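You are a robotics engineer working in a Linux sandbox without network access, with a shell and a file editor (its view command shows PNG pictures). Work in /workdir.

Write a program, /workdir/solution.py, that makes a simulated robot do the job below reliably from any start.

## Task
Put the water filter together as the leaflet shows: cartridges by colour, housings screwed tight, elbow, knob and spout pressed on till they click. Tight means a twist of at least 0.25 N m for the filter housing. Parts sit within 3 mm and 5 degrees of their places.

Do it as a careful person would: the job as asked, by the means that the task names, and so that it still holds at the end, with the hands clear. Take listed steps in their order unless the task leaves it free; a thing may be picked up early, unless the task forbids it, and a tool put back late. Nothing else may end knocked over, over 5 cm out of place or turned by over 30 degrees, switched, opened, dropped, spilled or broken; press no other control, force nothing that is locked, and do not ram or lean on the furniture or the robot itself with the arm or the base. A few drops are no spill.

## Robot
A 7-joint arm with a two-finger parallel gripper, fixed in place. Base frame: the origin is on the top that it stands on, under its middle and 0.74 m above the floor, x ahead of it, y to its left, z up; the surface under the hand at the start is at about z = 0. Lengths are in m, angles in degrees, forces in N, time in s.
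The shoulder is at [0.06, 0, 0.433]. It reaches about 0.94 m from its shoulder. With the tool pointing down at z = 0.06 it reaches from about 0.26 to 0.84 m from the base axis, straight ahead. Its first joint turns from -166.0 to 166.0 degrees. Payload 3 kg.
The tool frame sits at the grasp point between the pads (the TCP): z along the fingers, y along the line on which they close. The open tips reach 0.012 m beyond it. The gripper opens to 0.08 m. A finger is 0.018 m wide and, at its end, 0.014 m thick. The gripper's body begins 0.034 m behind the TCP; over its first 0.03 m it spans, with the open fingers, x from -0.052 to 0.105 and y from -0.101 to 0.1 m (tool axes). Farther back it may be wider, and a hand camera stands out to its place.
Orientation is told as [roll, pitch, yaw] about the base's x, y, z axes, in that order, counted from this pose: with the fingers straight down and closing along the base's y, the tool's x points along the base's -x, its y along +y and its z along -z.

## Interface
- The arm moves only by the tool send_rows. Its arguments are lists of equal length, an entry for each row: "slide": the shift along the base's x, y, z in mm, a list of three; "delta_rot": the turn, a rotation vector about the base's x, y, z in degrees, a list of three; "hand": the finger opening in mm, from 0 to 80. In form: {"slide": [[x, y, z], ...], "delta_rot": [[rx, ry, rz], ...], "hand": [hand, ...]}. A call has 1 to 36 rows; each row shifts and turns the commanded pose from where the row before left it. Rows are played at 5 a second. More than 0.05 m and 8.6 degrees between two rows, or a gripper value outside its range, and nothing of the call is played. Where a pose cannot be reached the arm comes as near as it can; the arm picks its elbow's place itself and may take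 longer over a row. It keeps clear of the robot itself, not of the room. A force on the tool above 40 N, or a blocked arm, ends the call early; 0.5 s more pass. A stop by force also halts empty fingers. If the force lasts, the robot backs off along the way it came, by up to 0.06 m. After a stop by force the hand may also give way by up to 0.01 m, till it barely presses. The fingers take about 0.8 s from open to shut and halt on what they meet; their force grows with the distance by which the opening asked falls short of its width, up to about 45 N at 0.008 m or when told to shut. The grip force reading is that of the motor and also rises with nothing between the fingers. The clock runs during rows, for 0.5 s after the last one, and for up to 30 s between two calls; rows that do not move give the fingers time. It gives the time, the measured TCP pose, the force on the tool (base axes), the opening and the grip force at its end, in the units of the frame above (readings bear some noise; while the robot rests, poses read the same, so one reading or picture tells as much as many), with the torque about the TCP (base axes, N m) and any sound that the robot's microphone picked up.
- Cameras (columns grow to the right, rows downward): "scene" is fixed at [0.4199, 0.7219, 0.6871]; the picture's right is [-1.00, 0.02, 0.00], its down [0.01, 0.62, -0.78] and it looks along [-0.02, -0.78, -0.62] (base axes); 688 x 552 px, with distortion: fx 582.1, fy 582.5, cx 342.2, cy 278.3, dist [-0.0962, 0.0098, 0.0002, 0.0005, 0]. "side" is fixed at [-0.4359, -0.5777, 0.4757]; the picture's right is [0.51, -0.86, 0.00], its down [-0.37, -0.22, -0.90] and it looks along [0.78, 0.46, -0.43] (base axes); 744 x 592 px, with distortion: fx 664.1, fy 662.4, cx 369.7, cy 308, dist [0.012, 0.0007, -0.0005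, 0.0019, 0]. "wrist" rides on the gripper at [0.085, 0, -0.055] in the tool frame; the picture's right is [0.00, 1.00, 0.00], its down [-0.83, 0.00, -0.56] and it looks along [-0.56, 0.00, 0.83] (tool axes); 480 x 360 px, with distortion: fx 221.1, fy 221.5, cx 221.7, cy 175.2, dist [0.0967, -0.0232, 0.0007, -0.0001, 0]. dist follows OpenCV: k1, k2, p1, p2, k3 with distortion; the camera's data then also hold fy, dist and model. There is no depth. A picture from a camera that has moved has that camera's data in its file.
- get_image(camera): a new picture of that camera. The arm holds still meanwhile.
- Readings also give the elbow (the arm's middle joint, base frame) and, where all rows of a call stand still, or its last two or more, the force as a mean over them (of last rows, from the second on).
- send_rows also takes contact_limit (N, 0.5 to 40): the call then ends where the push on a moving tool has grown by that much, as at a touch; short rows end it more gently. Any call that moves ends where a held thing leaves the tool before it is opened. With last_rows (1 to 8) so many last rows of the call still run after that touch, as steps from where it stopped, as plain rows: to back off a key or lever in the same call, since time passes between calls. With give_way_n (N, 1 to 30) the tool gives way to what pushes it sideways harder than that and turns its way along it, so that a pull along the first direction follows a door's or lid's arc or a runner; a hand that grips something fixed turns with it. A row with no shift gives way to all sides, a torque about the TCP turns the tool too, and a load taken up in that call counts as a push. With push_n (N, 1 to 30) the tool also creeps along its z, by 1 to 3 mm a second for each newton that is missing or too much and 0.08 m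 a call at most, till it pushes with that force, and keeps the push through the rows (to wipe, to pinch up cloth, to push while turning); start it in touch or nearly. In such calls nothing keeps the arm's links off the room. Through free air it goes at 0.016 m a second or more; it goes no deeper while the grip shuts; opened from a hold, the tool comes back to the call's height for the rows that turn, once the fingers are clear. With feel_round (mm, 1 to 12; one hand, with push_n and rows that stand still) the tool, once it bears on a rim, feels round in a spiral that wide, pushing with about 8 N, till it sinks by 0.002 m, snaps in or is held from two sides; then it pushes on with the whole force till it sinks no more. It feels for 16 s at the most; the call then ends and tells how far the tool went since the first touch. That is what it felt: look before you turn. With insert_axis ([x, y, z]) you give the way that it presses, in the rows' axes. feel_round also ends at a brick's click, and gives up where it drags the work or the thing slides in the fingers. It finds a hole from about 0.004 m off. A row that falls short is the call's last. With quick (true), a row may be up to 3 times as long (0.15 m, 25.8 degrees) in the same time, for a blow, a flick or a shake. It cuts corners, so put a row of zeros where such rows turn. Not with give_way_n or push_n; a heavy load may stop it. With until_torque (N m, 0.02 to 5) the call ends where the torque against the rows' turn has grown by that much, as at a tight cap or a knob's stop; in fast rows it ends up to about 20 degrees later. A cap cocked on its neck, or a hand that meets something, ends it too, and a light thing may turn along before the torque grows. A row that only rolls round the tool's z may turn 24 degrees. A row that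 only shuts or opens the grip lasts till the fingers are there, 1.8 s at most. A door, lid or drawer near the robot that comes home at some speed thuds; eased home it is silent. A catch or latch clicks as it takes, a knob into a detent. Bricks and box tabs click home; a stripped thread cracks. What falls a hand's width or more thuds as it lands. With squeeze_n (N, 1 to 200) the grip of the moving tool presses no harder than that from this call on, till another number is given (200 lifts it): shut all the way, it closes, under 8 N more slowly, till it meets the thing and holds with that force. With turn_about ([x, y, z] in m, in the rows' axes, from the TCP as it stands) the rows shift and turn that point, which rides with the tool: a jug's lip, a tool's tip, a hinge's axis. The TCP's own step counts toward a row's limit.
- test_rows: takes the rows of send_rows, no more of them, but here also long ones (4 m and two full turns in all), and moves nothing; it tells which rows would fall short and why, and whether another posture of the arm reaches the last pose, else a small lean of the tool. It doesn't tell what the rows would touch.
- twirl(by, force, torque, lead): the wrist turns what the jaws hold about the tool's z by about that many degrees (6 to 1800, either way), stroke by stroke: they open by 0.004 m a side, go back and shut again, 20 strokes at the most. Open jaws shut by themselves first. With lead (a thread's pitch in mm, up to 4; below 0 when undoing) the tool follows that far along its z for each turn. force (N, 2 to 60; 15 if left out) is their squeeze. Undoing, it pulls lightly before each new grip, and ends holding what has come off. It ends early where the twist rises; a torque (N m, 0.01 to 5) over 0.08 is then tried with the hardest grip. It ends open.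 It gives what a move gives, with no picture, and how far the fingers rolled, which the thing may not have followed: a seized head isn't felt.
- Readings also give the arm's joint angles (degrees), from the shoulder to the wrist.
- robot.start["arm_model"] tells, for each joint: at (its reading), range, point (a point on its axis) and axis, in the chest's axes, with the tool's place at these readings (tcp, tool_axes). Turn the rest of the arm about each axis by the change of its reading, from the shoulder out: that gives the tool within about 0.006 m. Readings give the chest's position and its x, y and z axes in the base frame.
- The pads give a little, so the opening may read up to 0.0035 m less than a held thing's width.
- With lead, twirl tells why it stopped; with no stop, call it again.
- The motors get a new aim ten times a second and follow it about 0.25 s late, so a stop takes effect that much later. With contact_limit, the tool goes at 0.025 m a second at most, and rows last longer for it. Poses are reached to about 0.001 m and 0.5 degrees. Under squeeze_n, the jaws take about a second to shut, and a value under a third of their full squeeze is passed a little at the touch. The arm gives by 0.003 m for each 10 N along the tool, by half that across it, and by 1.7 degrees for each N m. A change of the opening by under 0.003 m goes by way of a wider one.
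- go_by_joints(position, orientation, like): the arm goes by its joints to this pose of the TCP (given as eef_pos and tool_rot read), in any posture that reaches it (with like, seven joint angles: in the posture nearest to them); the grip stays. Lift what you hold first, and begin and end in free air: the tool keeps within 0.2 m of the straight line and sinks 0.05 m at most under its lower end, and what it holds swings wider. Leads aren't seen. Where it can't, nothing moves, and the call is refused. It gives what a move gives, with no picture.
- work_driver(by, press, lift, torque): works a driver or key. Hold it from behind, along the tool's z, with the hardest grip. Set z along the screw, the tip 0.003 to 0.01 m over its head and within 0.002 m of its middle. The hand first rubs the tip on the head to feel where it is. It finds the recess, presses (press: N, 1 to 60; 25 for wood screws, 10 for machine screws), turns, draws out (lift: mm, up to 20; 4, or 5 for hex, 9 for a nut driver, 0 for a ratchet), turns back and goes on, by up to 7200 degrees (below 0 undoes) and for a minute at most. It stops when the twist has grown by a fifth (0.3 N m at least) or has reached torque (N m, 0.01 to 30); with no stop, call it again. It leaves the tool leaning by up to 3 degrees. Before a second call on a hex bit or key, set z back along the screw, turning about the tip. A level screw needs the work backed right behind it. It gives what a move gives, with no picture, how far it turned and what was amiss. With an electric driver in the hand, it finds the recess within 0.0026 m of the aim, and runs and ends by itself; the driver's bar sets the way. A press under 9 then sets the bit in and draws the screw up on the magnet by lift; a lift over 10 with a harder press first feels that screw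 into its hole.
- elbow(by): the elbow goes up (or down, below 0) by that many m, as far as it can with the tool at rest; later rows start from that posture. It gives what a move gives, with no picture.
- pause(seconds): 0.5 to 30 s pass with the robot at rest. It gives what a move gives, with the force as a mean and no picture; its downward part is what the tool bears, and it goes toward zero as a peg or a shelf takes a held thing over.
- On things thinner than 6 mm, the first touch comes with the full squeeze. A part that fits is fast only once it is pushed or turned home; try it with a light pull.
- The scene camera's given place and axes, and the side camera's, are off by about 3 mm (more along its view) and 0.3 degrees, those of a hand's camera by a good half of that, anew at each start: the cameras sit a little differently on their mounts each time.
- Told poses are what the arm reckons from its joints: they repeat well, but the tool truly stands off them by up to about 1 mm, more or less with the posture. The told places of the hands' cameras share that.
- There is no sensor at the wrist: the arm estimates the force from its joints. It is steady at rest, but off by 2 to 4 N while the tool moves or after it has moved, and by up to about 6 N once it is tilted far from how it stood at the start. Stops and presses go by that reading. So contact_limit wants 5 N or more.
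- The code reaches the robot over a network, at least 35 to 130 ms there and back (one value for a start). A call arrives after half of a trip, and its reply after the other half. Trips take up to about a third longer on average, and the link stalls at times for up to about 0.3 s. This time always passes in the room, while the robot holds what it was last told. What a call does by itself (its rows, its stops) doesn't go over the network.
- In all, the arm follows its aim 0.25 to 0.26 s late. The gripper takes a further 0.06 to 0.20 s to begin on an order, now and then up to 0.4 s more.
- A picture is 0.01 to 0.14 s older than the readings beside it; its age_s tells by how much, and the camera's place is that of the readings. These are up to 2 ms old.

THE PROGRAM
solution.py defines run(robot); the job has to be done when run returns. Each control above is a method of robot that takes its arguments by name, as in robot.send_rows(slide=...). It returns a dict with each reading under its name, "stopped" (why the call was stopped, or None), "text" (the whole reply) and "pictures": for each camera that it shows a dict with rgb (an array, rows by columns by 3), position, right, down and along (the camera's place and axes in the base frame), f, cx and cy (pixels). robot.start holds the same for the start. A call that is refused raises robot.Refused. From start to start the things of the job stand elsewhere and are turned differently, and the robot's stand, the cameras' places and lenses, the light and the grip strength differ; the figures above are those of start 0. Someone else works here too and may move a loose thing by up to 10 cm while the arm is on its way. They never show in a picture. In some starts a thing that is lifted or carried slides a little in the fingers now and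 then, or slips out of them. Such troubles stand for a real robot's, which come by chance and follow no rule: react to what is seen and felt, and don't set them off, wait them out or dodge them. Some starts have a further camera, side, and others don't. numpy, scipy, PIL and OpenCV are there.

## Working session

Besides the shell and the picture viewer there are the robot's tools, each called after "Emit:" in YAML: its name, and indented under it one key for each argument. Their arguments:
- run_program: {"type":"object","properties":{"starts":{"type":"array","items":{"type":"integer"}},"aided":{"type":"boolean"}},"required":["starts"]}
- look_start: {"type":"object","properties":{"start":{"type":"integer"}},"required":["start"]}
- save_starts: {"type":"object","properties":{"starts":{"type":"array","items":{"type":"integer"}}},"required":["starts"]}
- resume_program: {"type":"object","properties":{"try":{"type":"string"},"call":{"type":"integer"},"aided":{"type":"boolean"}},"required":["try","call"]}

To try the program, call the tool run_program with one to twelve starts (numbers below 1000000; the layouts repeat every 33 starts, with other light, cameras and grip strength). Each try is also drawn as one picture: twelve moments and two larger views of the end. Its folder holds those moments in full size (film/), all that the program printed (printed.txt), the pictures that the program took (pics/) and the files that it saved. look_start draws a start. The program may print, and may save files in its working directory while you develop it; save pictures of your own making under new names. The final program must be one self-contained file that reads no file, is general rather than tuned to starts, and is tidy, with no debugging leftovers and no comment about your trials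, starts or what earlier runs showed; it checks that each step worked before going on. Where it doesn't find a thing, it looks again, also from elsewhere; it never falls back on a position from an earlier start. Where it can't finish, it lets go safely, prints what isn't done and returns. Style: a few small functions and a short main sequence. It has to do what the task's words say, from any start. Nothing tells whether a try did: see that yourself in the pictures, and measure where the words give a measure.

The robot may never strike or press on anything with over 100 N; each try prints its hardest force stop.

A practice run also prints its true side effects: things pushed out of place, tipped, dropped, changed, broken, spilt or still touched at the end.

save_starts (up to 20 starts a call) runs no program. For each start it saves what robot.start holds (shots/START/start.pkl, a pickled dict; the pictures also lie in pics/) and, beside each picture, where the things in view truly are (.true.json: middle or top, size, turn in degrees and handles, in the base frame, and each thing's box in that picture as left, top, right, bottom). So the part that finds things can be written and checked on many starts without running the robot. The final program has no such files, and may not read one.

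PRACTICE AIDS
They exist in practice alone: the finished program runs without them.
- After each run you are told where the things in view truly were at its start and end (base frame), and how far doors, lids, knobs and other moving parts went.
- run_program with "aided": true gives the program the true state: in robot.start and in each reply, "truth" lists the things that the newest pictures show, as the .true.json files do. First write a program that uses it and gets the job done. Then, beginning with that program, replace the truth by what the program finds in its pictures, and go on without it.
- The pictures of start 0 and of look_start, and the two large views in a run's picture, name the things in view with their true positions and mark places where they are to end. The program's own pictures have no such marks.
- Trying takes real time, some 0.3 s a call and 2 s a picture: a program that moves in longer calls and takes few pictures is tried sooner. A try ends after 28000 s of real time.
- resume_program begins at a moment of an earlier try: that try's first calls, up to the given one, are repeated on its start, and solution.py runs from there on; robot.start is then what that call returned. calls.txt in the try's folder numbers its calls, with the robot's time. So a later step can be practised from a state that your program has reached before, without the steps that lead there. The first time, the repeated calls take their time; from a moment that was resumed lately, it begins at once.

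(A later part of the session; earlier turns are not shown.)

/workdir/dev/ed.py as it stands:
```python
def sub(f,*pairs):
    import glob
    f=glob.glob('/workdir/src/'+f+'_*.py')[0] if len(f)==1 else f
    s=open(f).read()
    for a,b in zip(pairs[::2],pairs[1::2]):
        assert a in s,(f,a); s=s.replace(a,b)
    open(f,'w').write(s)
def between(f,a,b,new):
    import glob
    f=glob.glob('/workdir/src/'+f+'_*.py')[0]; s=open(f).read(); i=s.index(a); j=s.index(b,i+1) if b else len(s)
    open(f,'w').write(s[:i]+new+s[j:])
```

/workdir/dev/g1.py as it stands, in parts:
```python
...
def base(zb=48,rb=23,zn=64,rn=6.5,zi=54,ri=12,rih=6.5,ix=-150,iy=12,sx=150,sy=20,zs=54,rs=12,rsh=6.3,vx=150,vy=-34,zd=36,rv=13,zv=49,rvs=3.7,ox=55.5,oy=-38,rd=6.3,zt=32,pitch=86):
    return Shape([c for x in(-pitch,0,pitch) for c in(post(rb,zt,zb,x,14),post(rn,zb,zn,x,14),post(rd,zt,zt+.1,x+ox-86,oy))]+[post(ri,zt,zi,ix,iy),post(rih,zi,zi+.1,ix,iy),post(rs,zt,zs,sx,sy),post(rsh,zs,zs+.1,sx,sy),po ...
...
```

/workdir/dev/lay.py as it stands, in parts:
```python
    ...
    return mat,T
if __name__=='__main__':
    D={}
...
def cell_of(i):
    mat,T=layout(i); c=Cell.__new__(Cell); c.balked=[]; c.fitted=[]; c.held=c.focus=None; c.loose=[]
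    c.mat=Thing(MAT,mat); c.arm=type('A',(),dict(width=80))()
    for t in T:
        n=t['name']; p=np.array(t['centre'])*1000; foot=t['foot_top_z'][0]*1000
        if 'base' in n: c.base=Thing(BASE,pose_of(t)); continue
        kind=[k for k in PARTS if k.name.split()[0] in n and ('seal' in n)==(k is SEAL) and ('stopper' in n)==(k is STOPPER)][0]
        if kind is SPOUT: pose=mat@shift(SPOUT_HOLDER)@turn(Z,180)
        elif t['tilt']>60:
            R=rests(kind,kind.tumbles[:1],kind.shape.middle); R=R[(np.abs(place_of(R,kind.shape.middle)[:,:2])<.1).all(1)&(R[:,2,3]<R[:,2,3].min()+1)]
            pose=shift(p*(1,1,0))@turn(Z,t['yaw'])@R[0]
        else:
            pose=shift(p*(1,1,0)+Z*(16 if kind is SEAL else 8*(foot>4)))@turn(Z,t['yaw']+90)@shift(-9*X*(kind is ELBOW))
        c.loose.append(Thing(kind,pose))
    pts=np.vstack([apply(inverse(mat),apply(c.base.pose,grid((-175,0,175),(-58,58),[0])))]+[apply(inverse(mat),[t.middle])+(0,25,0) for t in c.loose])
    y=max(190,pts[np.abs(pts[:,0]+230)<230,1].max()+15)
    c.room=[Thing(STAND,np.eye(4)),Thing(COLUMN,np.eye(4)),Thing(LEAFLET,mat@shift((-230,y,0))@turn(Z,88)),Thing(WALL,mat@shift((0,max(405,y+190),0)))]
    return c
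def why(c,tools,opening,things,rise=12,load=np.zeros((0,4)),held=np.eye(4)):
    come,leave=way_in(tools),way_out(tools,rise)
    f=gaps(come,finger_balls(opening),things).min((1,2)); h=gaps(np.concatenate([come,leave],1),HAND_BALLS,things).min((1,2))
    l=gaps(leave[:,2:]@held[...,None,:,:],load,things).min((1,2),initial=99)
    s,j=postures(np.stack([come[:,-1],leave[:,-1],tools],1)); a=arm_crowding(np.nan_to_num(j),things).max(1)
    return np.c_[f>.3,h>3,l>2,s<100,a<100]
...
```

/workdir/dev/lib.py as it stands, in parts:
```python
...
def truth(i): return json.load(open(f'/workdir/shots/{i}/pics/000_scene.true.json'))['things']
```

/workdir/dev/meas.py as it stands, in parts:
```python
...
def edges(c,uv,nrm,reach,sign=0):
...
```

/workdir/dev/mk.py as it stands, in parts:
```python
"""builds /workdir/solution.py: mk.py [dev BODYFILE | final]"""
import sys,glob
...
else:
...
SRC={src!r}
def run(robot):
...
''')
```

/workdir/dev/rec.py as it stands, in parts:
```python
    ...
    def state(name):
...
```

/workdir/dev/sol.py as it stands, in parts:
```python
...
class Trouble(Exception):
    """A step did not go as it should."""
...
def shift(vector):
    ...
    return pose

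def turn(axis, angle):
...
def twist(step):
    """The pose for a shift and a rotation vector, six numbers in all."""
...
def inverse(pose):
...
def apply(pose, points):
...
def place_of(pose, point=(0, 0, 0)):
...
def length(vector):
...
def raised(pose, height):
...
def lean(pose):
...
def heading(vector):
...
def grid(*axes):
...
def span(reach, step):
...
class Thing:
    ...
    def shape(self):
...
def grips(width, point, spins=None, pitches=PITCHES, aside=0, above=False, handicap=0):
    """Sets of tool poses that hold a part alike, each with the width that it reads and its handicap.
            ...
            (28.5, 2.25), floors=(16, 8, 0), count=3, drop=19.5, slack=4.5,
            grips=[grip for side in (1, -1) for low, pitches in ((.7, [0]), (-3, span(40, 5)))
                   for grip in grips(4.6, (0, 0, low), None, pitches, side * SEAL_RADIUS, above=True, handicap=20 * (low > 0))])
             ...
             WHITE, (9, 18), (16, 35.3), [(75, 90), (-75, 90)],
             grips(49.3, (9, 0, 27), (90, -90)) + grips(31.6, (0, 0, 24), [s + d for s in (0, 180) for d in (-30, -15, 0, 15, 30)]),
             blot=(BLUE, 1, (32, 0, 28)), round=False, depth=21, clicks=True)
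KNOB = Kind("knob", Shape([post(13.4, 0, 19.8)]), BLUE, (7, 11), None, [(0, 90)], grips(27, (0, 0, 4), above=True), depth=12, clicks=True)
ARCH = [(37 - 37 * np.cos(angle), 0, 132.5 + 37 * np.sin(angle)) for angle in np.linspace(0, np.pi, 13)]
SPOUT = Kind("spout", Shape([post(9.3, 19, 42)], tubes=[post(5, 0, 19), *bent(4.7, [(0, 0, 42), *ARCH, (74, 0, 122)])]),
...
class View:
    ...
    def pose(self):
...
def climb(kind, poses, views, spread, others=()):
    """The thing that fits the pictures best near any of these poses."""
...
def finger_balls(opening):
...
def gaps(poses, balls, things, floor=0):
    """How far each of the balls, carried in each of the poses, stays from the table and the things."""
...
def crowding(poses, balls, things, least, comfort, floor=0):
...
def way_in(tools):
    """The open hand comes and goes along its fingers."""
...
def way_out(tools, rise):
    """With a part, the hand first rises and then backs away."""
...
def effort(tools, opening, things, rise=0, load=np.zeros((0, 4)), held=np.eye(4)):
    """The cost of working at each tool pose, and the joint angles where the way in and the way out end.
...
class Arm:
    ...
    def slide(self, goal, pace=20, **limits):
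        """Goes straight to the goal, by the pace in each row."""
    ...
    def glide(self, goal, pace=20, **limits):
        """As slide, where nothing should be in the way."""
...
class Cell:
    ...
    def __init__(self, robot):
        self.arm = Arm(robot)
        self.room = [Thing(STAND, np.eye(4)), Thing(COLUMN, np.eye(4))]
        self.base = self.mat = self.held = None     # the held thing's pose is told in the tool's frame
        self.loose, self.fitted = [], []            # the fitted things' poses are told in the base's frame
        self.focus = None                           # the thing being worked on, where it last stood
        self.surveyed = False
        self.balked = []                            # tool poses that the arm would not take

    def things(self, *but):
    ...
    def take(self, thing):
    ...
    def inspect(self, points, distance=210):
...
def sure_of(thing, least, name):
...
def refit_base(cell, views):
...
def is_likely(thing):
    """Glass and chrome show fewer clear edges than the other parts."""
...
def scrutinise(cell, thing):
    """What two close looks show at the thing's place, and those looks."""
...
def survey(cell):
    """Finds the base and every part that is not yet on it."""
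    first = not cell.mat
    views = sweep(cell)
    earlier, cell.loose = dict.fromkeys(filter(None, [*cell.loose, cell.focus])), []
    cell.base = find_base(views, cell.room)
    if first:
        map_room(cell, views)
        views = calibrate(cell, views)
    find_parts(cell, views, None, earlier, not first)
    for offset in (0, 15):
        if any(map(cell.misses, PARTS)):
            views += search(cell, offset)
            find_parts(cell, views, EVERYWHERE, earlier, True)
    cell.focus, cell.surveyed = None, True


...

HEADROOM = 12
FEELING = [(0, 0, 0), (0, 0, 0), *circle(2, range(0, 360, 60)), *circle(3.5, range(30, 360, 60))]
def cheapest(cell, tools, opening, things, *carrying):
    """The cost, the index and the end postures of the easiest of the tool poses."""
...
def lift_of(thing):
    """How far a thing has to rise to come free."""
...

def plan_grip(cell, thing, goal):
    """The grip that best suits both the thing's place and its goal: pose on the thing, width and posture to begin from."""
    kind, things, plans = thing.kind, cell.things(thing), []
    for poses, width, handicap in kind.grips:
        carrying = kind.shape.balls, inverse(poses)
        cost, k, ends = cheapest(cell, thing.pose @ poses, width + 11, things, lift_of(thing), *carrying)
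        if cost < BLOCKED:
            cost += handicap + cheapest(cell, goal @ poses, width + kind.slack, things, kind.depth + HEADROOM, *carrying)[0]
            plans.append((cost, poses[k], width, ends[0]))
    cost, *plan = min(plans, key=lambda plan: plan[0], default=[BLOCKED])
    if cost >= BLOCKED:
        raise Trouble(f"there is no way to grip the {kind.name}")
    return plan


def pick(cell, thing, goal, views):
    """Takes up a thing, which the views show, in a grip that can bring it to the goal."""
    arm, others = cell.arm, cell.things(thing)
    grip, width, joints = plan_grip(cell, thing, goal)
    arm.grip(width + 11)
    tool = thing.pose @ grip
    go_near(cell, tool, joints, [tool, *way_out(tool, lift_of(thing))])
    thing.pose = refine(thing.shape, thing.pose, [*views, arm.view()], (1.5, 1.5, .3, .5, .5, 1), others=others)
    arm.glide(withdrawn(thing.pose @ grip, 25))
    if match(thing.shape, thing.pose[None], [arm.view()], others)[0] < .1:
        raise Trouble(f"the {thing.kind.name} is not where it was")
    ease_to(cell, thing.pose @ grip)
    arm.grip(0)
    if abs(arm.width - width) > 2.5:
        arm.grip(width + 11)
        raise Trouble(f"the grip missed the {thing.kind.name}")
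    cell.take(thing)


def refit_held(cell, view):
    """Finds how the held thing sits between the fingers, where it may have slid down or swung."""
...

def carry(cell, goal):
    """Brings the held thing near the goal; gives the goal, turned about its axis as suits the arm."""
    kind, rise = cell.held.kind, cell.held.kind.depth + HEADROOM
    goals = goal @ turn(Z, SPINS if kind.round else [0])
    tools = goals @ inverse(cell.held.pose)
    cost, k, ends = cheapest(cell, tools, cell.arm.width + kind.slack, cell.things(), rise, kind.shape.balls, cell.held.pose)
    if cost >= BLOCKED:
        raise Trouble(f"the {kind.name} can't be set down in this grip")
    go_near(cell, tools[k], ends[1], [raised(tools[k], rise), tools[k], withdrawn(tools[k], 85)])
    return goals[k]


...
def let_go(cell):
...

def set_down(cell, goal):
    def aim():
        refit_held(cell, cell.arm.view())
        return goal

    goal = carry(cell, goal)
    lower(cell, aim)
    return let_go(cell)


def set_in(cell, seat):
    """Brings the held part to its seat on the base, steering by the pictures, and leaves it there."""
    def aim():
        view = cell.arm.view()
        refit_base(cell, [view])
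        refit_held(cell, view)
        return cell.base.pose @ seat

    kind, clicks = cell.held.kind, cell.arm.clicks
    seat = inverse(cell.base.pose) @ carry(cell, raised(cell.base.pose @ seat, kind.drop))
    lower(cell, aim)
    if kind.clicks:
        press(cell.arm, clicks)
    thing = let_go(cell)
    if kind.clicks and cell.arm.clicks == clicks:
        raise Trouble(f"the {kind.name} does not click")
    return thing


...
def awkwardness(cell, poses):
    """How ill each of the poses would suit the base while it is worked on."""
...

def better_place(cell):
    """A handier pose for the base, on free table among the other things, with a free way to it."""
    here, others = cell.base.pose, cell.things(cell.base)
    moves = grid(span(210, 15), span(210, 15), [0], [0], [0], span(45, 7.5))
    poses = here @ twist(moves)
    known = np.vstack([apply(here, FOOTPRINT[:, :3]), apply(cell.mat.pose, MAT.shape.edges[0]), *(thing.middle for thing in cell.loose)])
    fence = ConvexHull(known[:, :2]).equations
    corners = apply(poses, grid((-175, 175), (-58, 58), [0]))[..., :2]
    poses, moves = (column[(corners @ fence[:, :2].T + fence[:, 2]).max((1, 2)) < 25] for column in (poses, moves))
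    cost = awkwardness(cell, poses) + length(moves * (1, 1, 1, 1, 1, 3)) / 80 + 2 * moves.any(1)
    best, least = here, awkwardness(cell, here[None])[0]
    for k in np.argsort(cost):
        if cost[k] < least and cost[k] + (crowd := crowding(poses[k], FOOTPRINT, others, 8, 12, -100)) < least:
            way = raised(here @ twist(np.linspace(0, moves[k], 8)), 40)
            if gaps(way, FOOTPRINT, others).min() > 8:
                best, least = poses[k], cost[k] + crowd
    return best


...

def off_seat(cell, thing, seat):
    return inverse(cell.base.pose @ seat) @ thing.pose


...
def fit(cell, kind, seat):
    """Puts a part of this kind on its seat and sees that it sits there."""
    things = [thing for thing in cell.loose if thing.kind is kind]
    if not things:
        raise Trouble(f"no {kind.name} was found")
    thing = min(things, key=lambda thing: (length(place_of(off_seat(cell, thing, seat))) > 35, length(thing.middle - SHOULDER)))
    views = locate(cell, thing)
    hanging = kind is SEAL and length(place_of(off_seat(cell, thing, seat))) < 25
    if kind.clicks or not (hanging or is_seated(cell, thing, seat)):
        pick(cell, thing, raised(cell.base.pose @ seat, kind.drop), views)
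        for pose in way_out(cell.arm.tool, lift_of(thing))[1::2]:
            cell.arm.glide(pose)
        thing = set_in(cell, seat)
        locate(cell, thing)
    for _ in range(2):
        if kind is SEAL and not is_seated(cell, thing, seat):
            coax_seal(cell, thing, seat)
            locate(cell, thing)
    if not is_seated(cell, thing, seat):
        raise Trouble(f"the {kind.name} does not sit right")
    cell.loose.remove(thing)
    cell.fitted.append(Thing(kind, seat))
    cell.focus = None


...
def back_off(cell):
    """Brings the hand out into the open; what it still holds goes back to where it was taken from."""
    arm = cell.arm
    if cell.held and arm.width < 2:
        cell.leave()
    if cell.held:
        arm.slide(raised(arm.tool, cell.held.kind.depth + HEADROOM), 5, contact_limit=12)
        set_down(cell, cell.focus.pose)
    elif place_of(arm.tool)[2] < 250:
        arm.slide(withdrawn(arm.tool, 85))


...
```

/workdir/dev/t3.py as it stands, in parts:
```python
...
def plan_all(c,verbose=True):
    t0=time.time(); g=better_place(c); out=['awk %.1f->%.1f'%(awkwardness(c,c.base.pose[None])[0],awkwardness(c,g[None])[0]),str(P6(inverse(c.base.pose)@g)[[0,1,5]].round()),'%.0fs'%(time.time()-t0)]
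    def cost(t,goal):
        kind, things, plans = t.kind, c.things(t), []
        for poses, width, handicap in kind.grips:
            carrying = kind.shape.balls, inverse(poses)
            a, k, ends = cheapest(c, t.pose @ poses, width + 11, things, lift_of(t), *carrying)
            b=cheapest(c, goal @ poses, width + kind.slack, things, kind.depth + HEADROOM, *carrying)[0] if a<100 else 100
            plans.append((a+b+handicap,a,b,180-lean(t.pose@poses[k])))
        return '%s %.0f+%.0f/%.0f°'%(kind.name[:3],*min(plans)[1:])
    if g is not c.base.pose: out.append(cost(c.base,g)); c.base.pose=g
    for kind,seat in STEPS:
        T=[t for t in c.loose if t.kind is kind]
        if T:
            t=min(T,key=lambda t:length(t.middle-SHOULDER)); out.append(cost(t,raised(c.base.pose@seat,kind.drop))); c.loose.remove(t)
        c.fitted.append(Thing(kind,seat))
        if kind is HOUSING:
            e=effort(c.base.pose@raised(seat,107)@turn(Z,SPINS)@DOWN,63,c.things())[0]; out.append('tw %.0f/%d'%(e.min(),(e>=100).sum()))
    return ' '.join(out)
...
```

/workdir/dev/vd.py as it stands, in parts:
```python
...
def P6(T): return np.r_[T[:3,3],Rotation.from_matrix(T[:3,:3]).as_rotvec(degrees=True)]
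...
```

View /workdir/tmp/a.png

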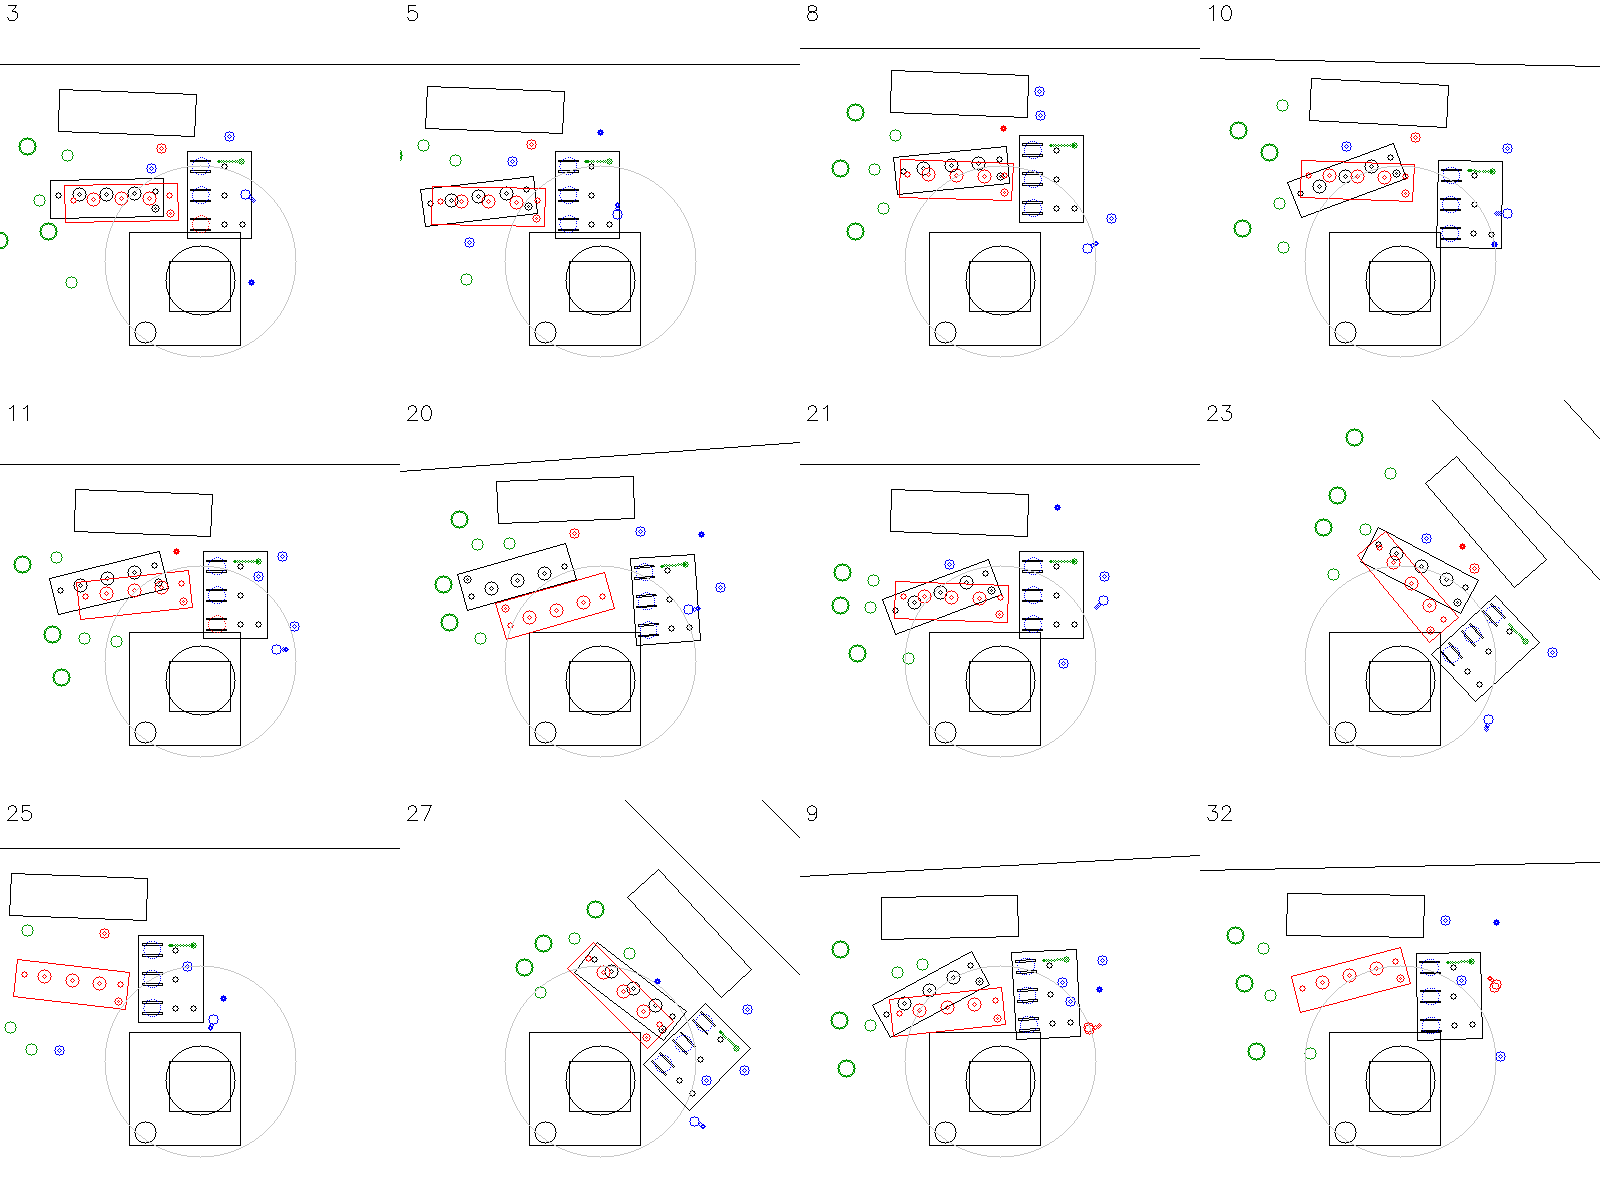

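```bash
cd /workdir/dev; sed -i 's/@turn(Z,88)),Thing(WALL/@turn(Z,88)@turn(Y,30)),Thing(WALL/' lay.py; cat > t.py <<'EOF'
from lay import *
print(P6(inverse(state('018_start3').mat.pose)@state('018_start3').room[2].pose),P6(inverse(cell_of(3).mat.pose)@cell_of(3).room[2].pose))
for i in (3,11):
    c=cell_of(i); c.base.pose=better_place(c)
    t=min([t for t in c.loose if t.kind is SEAL],key=lambda t:length(t.middle-SHOULDER))
    c.loose=[o for o in c.loose if o.kind is not SEAL]
    for p in (35,40,45,50,55,60,-40,-50,-60):
        poses=np.concatenate([grips(4.6,(0,0,-3),None,[p],s*SEAL_RADIUS,above=True)[0][0] for s in (1,-1)])
        w=why(c,t.pose@poses,15.6,c.things(t),12,t.shape.balls,inverse(poses))
        tools=t.pose@poses; ok=w[:,3]
        hb=np.concatenate([way_in(tools),way_out(tools,12)],1)
        G=np.array([gaps(hb,HAND_BALLS,[o],-100).min((1,2)) for o in c.things(t)]+[gaps(hb,HAND_BALLS,[]).min((1,2))])
        k=np.argmax(G.min(0)-1000*~ok)
        print(i,p,w.sum(0),w.all(1).sum(),'best hand gap %.0f'%G.min(0)[k],([o.kind.name for o in c.things(t)]+['floor'])[G[:,k].argmin()],'eff %.0f'%effort(tools,15.6,c.things(t),12,t.shape.balls,inverse(poses))[0].min())
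for i in range(33):
    c=cell_of(i); g=better_place(c); p=c.base.pose
    far=lambda p:length(apply(p, [(x, 14, 0) for x in (-150, *BOSSES, 150)])[..., :2] - SHOULDER[:2]).round()
    if far(g)[1:4].min()<300 or far(g).min()<270: print(i,far(p),far(g),P6(inverse(p)@g)[[0,1,5]].round())
print(sorted((int(min(length((t.middle-SHOULDER)[:2]) for t in cell_of(i).loose if not t.kind.tall)),i) for i in range(33))[:16])
EOF
python3 t.py
```

```text
[-191.32  194.84   -0.    -22.6    24.03   84.35] [-230.    190.      0.    -22.99   23.81   85.81]
3 35 [14  1 34 34 63] 0 best hand gap 3 stand eff 100
3 40 [14  1 34 40 58] 0 best hand gap 7 stand eff 100
3 45 [18  4 34 46 57] 3 best hand gap 7 mat eff 5
3 50 [16  0 34 53 60] 0 best hand gap 3 mat eff 100
3 55 [16  1 34 65 59] 1 best hand gap 4 mat eff 8
3 60 [18  0 54 70 53] 0 best hand gap -2 mat eff 100
3 -40 [14  0 34 39 58] 0 best hand gap -2 floor eff 100
3 -50 [16  0 34 52 59] 0 best hand gap -21 floor eff 100
3 -60 [18  0 54 67 53] 0 best hand gap -40 floor eff 100
11 35 [14  3 34 35 70] 2 best hand gap 8 stand eff 4
11 40 [14  3 34 41 62] 2 best hand gap 13 stand eff 3
11 45 [18  4 34 47 57] 3 best hand gap 7 mat eff 4
11 50 [16  0 34 52 58] 0 best hand gap 3 mat eff 100
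11 55 [16  1 34 59 58] 1 best hand gap 4 mat eff 8
11 60 [18  0 56 68 55] 0 best hand gap -2 mat eff 100
11 -40 [14  0 34 41 62] 0 best hand gap -2 floor eff 100
11 -50 [16  0 34 52 58] 0 best hand gap -21 floor eff 100
11 -60 [18  0 56 67 53] 0 best hand gap -40 floor eff 100
3 [437. 381. 311. 251. 218.] [484. 428. 356. 292. 252.] [-45.  15.   0.]
21 [362. 310. 248. 205. 193.] [335. 301. 272. 270. 285.] [-15.  15.  30.]
22 [245. 237. 254. 295. 337.] [306. 297. 306. 338. 373.] [-15. -60.   0.]
23 [360. 307. 242. 196. 181.] [369. 333. 301. 291. 300.] [-15.  60.  22.]
27 [323. 276. 227. 204. 209.] [318. 281. 249. 245. 260.] [15. 30.  7.]
32 [377. 342. 308. 297. 305.] [377. 342. 308. 297. 305.] [0. 0. 0.]
[(111, 29), (115, 3), (120, 25), (126, 11), (144, 9), (146, 32), (151, 5), (153, 18), (153, 21), (158, 14), (159, 28), (160, 23), (165, 15), (171, 24), (171, 31), (173, 7)]
```

```bash
cd /workdir/dev; cat > /tmp/e.py <<'EOF'
from ed import *
sub('b','(-3, span(40, 5))','(-3, span(55, 5))',
'''for d in (-30, -15, 0, 15, 30)]),
''','''for d in (-30, -15, 0, 15, 30)])
             + [grip for spin, side in ((105, 1), (-105, 1), (75, -1), (-75, -1))
                for grip in grips(31.6, (0, 0, 8), spin, side * np.arange(45, 91, 5), handicap=30)],
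''')
between('i','def plan_grip','def pick','''def turnings(kind, pose):
    """The poses that come to the same for this kind of thing."""
    return pose @ turn(Z, SPINS if kind.round else [0])


def plan_grip(cell, thing, goals):
    """The grip that best suits both the thing's place and one of the goals, if any does.

    It gives the tool's pose on the thing, the width and the posture to begin from.
    """
    kind, things, least, plan = thing.kind, cell.things(thing), BLOCKED, None
    for poses, width, handicap in kind.grips:
        if handicap + ((180 - lean(thing.pose @ poses).max()) / 45) ** 2 < least:
            cost, k, ends = cheapest(cell, thing.pose @ poses, width + 11, things, lift_of(thing), kind.shape.balls, inverse(poses))
            if cost + handicap < least:
                cost += cheapest(cell, goals @ poses[k], width + kind.slack, things, kind.depth + HEADROOM, kind.shape.balls, inverse(poses[k]))[0]
            if cost + handicap < least:
                least, plan = cost + handicap, (poses[k], width, ends[0])
    return plan


''')
sub('i','''def pick(cell, thing, goal, views):
    """Takes up a thing, which the views show, in a grip that can bring it to the goal."""
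    arm, others = cell.arm, cell.things(thing)
    grip, width, joints = plan_grip(cell, thing, goal)
''','''def pick(cell, thing, plan, views):
    """Takes up a thing, which the views show, in the planned grip."""
    if not plan:
        raise Trouble(f"there is no way to grip the {thing.kind.name}")
    arm, others, (grip, width, joints) = cell.arm, cell.things(thing), plan
''','''    cell.take(thing)
''','''    cell.take(thing)
    for pose in [raised(arm.tool, BASE_LIFT)] if thing.kind is BASE else way_out(arm.tool, lift_of(thing))[1::2]:
        arm.glide(pose, 12)
''','HEADROOM = 12','HEADROOM, BASE_LIFT = 12, 40',
'''def carry(cell, goal):
    """Brings the held thing near the goal; gives the goal, turned about its axis as suits the arm."""''','''def carry(cell, goals):
    """Brings the held thing near the easiest of the goals, and gives that goal."""''',
'''    goals = goal @ turn(Z, SPINS if kind.round else [0])
''','',
'def set_down(cell, goal):','def set_down(cell, goals):','goal = carry(cell, goal)','goal = carry(cell, goals)',
'carry(cell, raised(cell.base.pose @ seat, kind.drop))','carry(cell, turnings(kind, raised(cell.base.pose @ seat, kind.drop)))')
between('j','def better_place','def off_seat','''def is_fenced(cell, points):
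    """Whether the points lie among the places where the job's things were found, and so on free table."""
    return (points[..., :2] @ cell.fence[:, :2].T + cell.fence[:, 2]).max(-1) < 25


def in_the_way(cell, way):
    """The things that the base would meet on a way, or at its end."""
    poses = np.concatenate([raised(way, BASE_LIFT), way[-1:]])
    return [thing for thing in cell.things(cell.base) if gaps(poses, FOOTPRINT, [thing], -100).min() < 8]


def better_place(cell):
    """The way to a handier pose for the base, if that is worth the while; few loose parts may stand in it."""
    here = cell.base.pose
    moves = grid(span(210, 15), span(210, 15), [0], [0], [0], span(45, 7.5))
    moves = moves[is_fenced(cell, apply(here @ twist(moves), grid((-175, 175), (-58, 58), [0]))).all(1)]
    poses = here @ twist(moves)
    cost = awkwardness(cell, poses) + length(moves * (1, 1, 1, 1, 1, 3)) / 80 + 2
    best, least = None, awkwardness(cell, here[None])[0]
    for k in np.argsort(cost):
        if cost[k] < least:
            way = here @ twist(np.linspace(0, moves[k], 8))
            met = in_the_way(cell, way)
            cost[k] += sum(8 if thing.kind.tumbles else BLOCKED for thing in met)
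            cost[k] += crowding(poses[k], FOOTPRINT, cell.things(cell.base, *met), 7, 12, -100)
            if cost[k] < least:
                best, least = way, cost[k]
    return best


def free_spot(cell, thing, reserved=()):
    """A handy place on the table, near the thing and well clear of all others."""
    places = grid(span(700, 20), span(700, 20), [0])
    spots, others = shift(places[is_fenced(cell, places)]), [*cell.things(thing), *reserved]
    cost = (((length((place_of(spots) - SHOULDER)[:, :2]) - 470) / 90) ** 2 + length(place_of(spots) - thing.middle) / 150
            + 3 * crowding(spots, np.array([(0, 0, 10, 40)]), others, 0, 25, -100)
            + 2 * crowding(spots, np.array([(0, 0, 110, 60)]), others, 0, 40, -100))
    return spots[cost.argmin()]


def locate(cell, thing):
    """Brings a loose part's pose up to date; gives the views of it."""
    cell.focus = thing
    found, views = scrutinise(cell, thing)
    if not is_likely(found) or found.kind is not thing.kind:
        raise Trouble(f"the {thing.kind.name} is not where it was")
    thing.pose = found.pose
    return views


def reposition(cell, thing, views, reserved=()):
    """Stands a part on a free spot. If it can't be stood up as it lies, it is laid there pointing outward."""
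    spot = free_spot(cell, thing, reserved)
    goals = spot @ turn(Z, SPINS)
    if not (plan := plan_grip(cell, thing, goals)):
        lying = shift(-thing.middle * (1, 1, 0)) @ thing.pose
        goals = spot @ turn(Z, heading(place_of(spot) - SHOULDER) - heading(lying[:3, 2]) + span(60, 20)) @ lying
        plan = plan_grip(cell, thing, goals)
    pick(cell, thing, plan, views)
    return set_down(cell, goals)


def make_room(cell):
    """Moves the base, if it stands too near to the robot to be worked on."""
    arm, way = cell.arm, better_place(cell)
    if way is None:
        return
    for thing in in_the_way(cell, way):
        locate(cell, reposition(cell, thing, locate(cell, thing), [Thing(BASE, pose) for pose in way]))
    cell.focus, cell.surveyed = cell.base, False
    views = cell.inspect([cell.base.middle])
    refit_base(cell, views)
    pick(cell, cell.base, plan_grip(cell, cell.base, way[-1:]), views)
    for height in BASE_LIFT, 8:
        arm.glide(raised(way[-1] @ inverse(cell.held.pose), height), 10)
    arm.slide(raised(arm.tool, -10), 2)
    let_go(cell)
    views = cell.inspect(apply(way[-1], [(-90, 0, 50), (90, 0, 50)]))
    cell.base = sure_of(climb(BASE, way[-1:], views, (4, 4, 0, 0, 0, 3), cell.things(cell.base)), .3, "base")
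    cell.focus, cell.surveyed = None, True


def fetch(cell, thing, views, goals):
    """Takes up a part for one of the goals; where no grip serves both ends, it is repositioned first."""
    plan = plan_grip(cell, thing, goals)
    for _ in range(2):
        if not plan and thing.kind.tumbles:
            thing = reposition(cell, thing, views)
            views = locate(cell, thing)
            plan = plan_grip(cell, thing, goals)
    pick(cell, thing, plan, views)


''')
sub('j','''        pick(cell, thing, raised(cell.base.pose @ seat, kind.drop), views)
        for pose in way_out(cell.arm.tool, lift_of(thing))[1::2]:
            cell.arm.glide(pose)
''','''        fetch(cell, thing, views, turnings(kind, raised(cell.base.pose @ seat, kind.drop)))
''','set_down(cell, cell.focus.pose)','set_down(cell, turnings(cell.held.kind, cell.focus.pose))')
sub('g','        self.surveyed = False\n','        self.surveyed, self.fence = False, None    # the fence\'s lines enclose all that was found\n')
sub('h','''    cell.focus, cell.surveyed = None, True
''','''    if cell.fence is None:
        places = [apply(cell.base.pose, grid((-175, 175), (-58, 58), [0])), apply(cell.mat.pose, MAT.shape.edges[0])]
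        cell.fence = ConvexHull(np.vstack(places + [thing.middle for thing in cell.loose])[:, :2]).equations
    cell.focus, cell.surveyed = None, True
''')
EOF
PYTHONPATH=. python3 /tmp/e.py
cat > p1.py <<'EOF'
from lay import *
import time,sol
def fence(c):
    places = [apply(c.base.pose, grid((-175, 175), (-58, 58), [0])), apply(c.mat.pose, MAT.shape.edges[0])]
    c.fence = ConvexHull(np.vstack(places + [thing.middle for thing in c.loose])[:, :2]).equations
def plan_all(c,only=None):
    fence(c); out=[]; t0=time.process_time()
    def pick(cell,thing,plan,views):
        if not plan: raise Trouble('NOGRIP '+thing.kind.name)
        a=180-lean(thing.pose@plan[0]); c.t=thing; c.g=plan[0]; c.w=plan[1]
        if a>35: out.append('%s@%.0f'%(thing.kind.name[:3],a))
    def set_down(cell,goals):
        t=c.t; k=cheapest(c,goals@c.g,c.w+8,c.things(t),t.kind.depth+12,t.shape.balls,inverse(c.g))[1]
        out.append('moved %s %.0f lean %.0f'%(t.kind.name,length((t.pose-goals[k])[:3,3]),lean(goals[k]))); t.pose=goals[k]; return t
    sol.pick=pick; sol.set_down=set_down; sol.locate=lambda c,t:[]
    way=better_place(c)
    if way is not None:
        out.append(str(P6(inverse(c.base.pose)@way[-1])[[0,1,5]].round())+' %.0fs'%(time.process_time()-t0))
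        try:
            for t in in_the_way(c,way): reposition(c,t,[],[Thing(BASE,p) for p in way])
            pick(c,c.base,plan_grip(c,c.base,way[-1:]),[])
        except Trouble as e: out.append(str(e))
        c.base.pose=way[-1]
    for kind,seat in STEPS:
        T=[t for t in c.loose if t.kind is kind]
        if T:
            t=min(T,key=lambda t:length(t.middle-SHOULDER))
            try:
                if not only or kind in only: fetch(c,t,[],turnings(kind,raised(c.base.pose@seat,kind.drop)))
            except Trouble as e: out.append(str(e))
            c.loose.remove(t)
        if kind is SEAL:
            n=sum(effort(c.base.pose@seat@shift(19*Z)@turn(Z,a+np.add.outer([0,180],span(20,20)).ravel())@DOWN,64,c.things())[0].min()>=100 for a in range(0,180,15))
            if n: out.append('cx%d'%n)
        c.fitted.append(Thing(kind,seat))
        if kind is HOUSING:
            e=effort(c.base.pose@raised(seat,107)@turn(Z,SPINS)@DOWN,63,c.things())[0]
            if (e>=100).any(): out.append('tw %.0f/%d'%(e.min(),(e>=100).sum()))
    return ' | '.join(out)+' (%.0fs)'%(time.process_time()-t0)
if __name__=='__main__':
    for a in sys.argv[1:]: print(a,plan_all(cell_of(int(a)) if a.isdigit() else state(a)),flush=True)
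EOF
export OMP_NUM_THREADS=1; time (python3 p1.py $(seq 0 2 32) > /tmp/o1 & sleep 1; python3 p1.py $(seq 1 2 32) 018_start9 > /tmp/o2; wait); sort -n /tmp/o1 /tmp/o2 | tr -d "'"
```

```text
0 [ 30.  30. -38.] 0s (22s)
1  (20s)
2 [-15.  15.  15.] 3s | elb@40 (25s)
3 [-90. -30.  30.] 9s | moved housing 123 lean 0 | sea@45 | elb@40 (29s)
4 sea@40 (19s)
5 [-30.  15.   7.] 0s | sea@40 | moved elbow 534 lean 0 (22s)
6 elb@40 (21s)
7 [-45.  45.  45.] 12s (32s)
8 [-15.  45.   7.] 1s | sto@40 | elb@40 (21s)
9 [-30.  60.  30.] 2s | cx1 | NOGRIP elbow (27s)
10 [-30.  -0.  22.] 3s (25s)
11 [-75.  45.   7.] 0s (21s)
12 [-15.  30.   7.] 3s | elb@45 (25s)
13 moved elbow 447 lean 0 (23s)
14 cx1 | NOGRIP elbow (24s)
15 [ 15. -45.  -8.] 0s (23s)
16 [-15.   0. -15.] 0s | NOGRIP screen | elb@45 (23s)
17  (21s)
018_start9 [-30.  60.  30.] 4s | cx1 | moved elbow 176 lean 90 | moved elbow 24 lean 90 | NOGRIP elbow (37s)
18 [-15.  45.   7.] 2s | sto@45 | scr@50 | elb@45 (24s)
19 [-15.  30.  15.] 0s (23s)
20 [  75. -105.   15.] 3s (24s)
21 [-15. 105.   7.] 6s | moved stopper 415 lean 0 | sea@40 (28s)
22 [-15. -60.   0.] 3s (26s)
23 [-15.  60.  22.] 5s (31s)
24 elb@40 (25s)
25 sto@45 | elb@50 (22s)
26 sto@40 | elb@40 (22s)
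27 [ -0. 105.   0.] 5s | moved black cartridge 549 lean 0 | moved screen 337 lean 0 | elb@40 (33s)
28 elb@40 | moved elbow 540 lean 0 | elb@40 (26s)
29 sea@40 | scr@40 | elb@45 (21s)
30 [-15.  30.  22.] 9s | elb@40 (35s)
31 [-45.  15.  15.] 1s (22s)
32 sea@40 | moved elbow 193 lean 90 (24s)
real	7m21.757s
user	13m34.651s
sys	0m32.171s
```

```bash
cd /workdir/dev; cat > t.py <<'EOF'
from p1 import *
for i in range(33):
    for t in truth(i):
        if t['tilt']>5: print(i,t['name'],t['centre'],t['tilt'],t['foot_top_z'],t['yaw'])
c=cell_of(16); t=[t for t in c.loose if t.kind is SCREEN][0]; print(P6(t.pose),t.middle)
for poses,w,h in SCREEN.grips:
    W=why(c,t.pose@poses,w+11,c.things(t),12,t.shape.balls,inverse(poses)); 
    f=gaps(t.pose@poses,finger_balls(w+11),[]).min(1); k=lean(t.pose@poses).argmax()
    if lean(poses[0])<150: print(round(180-lean(poses[0])),W.sum(0),W.all(1).sum(),f[k].round(1),lean(t.pose@poses)[k].round())
EOF
python3 t.py
```

```text
2 inlet elbow [-0.005, -0.303, 0.025] 17 [-0.001, 0.05] -32.0
9 inlet elbow [0.172, -0.29, 0.014] 90 [-0.008, 0.036] -151.0
10 inlet elbow [0.209, -0.323, 0.024] 16 [0.0, 0.049] 2.0
14 cartridge stopper [0.271, 0.005, 0.02] 6 [0.006, 0.035] -59.0
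14 inlet elbow [0.309, -0.108, 0.014] 90 [-0.008, 0.036] 179.0
16 inlet screen [0.27, -0.153, 0.017] 71 [-0.002, 0.036] 145.0
32 inlet elbow [0.301, -0.282, 0.014] 90 [-0.007, 0.035] -35.0
[ 281.18 -160.83    5.7   -90.     28.38  119.43] [ 270.   -153.      9.61]
70 [ 0  5 16 22 19] 0 4.5 176.0
65 [ 0  4 16 21 18] 0 3.9 171.0
60 [ 0  0 17 22 15] 0 3.4 166.0
55 [ 0  0 17 21  9] 0 2.9 161.0
50 [ 0  0 17 22  5] 0 2.5 156.0
45 [ 0  0 16 22  5] 0 2.2 151.0
40 [ 0  0 16 21  2] 0 1.9 146.0
35 [ 0  0 17 20  1] 0 1.7 141.0
35 [ 0  0 17 22  1] 0 1.7 141.0
40 [ 0  0 16 23  2] 0 1.9 146.0
45 [ 0  0 16 22  4] 0 2.2 151.0
50 [ 0  0 17 22  6] 0 2.5 156.0
55 [ 0  0 17 21  8] 0 2.9 161.0
60 [ 0  0 17 22 14] 0 3.4 166.0
65 [ 0  1 16 21 18] 0 3.9 171.0
70 [ 0  2 16 22 19] 0 4.5 176.0
```

```bash
cd /workdir/dev; cat > t.py <<'EOF'
from p1 import *
c=state('018_start9'); fence(c); c.base.pose=better_place(c)[-1]
t=[t for t in c.loose if t.kind is ELBOW][0]; c.loose=[t]+[o for o in c.loose if o.kind in (SPOUT,KNOB)]; c.fitted=[Thing(k,s) for k,s in STEPS[:13]]
spot=free_spot(c,t); print(P6(t.pose),P6(spot)); goals=raised(spot,3)@turn(Z,SPINS)
for poses,w,h in ELBOW.grips:
    if h and lean(t.pose@poses[0])>110:
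        W=why(c,t.pose@poses,w+11,c.things(t),12,t.shape.balls,inverse(poses)); W2=why(c,goals@poses[0],w+8,c.things(t),33,t.shape.balls,inverse(poses[0]))
        print(round(180-lean(poses[0])),round(180-lean(t.pose@poses[0])),W[0]*1,gaps(t.pose@poses,finger_balls(w+11),[]).min().round(1),W2.sum(0),gaps(goals@poses[0],finger_balls(w+8),[]).min().round(1),gaps(goals@poses[0],HAND_BALLS,[]).min().round(1))
EOF
python3 t.py
```

```text
[ 170.93 -270.29   15.99  -12.96  108.83 -101.77] [ 340. -340.    0.    0.    0.    0.]
50 40 [1 0 1 1 1] 3.1 [36 24 36 28 22] 1.1 4.4
55 35 [1 0 1 1 1] 3.2 [36  0 36 30 23] 1.3 -2.0
60 30 [1 1 1 1 1] 3.4 [36  0 36 30 23] 1.6 -8.4
65 25 [1 1 1 1 1] 3.8 [36  0 36 29 22] 1.9 -17.3
70 20 [1 1 1 1 1] 4.2 [36  0 36 24 20] 2.4 -29.8
75 15 [1 1 1 1 1] 4.7 [36  0 36 22 17] 2.9 -42.2
80 10 [1 1 1 1 1] 5.3 [36  0 36 20 17] 3.5 -54.5
85 5 [1 1 1 1 1] 5.9 [32  0 36 18 18] 4.2 -66.4
90 0 [1 1 1 1 1] 6.7 [21  0 36 17 16] 4.0 -78.0
50 40 [1 1 1 1 1] 3.1 [36  0 36 28 22] 1.1 -33.6
55 35 [1 1 1 1 1] 3.2 [36  0 36 30 24] 1.3 -42.8
60 30 [1 1 1 1 1] 3.4 [36  0 36 30 23] 1.6 -51.8
65 25 [1 1 1 1 1] 3.8 [36  0 36 29 22] 1.9 -60.3
70 20 [1 1 1 1 1] 4.2 [36  0 36 24 22] 2.4 -68.4
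75 15 [1 1 1 1 1] 4.7 [36  0 36 22 18] 2.9 -76.0
80 10 [1 1 1 1 1] 5.3 [36  0 36 20 19] 3.5 -83.0
85 5 [1 1 1 1 1] 5.9 [32  0 36 18 19] 4.2 -89.3
90 0 [1 1 1 1 1] 6.7 [21  0 36 17 20] 4.0 -95.0
```

```bash
cd /workdir/dev; cat > /tmp/e.py <<'EOF'
from ed import *
between('j','def reposition','def make_room','''def reposition(cell, thing, views, reserved=()):
    """Stands a part on a free spot, if need be leaning so that it rights itself. Failing that, lays it there pointing outward."""
    spot, lying = free_spot(cell, thing, reserved), shift(3 * Z - thing.middle * (1, 1, 0)) @ thing.pose
    outward = heading(place_of(spot) - SHOULDER) - heading(lying[:3, 2])
    for goals in (shift(3 * Z) @ turn(Z, SPINS),
                  shift(7 * Z) @ turn(Z, SPINS[::2])[:, None] @ turn(X, 15) @ turn(Z, np.arange(0, 360, 45)),
                  turn(Z, outward + span(60, 20)) @ lying):
        goals = spot @ goals.reshape(-1, 4, 4)
        if plan := plan_grip(cell, thing, goals):
            break
    pick(cell, thing, plan, views)
    return set_down(cell, goals)


''')
sub('/workdir/dev/p1.py',"t.pose=goals[k]; return t","t.pose=goals[k] if lean(goals[k])>20 else shift(goals[k][:3,3]*(1,1,0))@turn(Z,heading(goals[k][:3,0])); return t")
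EOF
PYTHONPATH=. python3 /tmp/e.py; K=elbow python3 p1.py 018_start9 32; cd ..; python3 dev/mk.py dev
```

```text
018_start9 [-30.  60.  30.] 4s | cx1 | moved elbow 183 lean 15 (15s)
32 moved elbow 193 lean 90 (6s)
```

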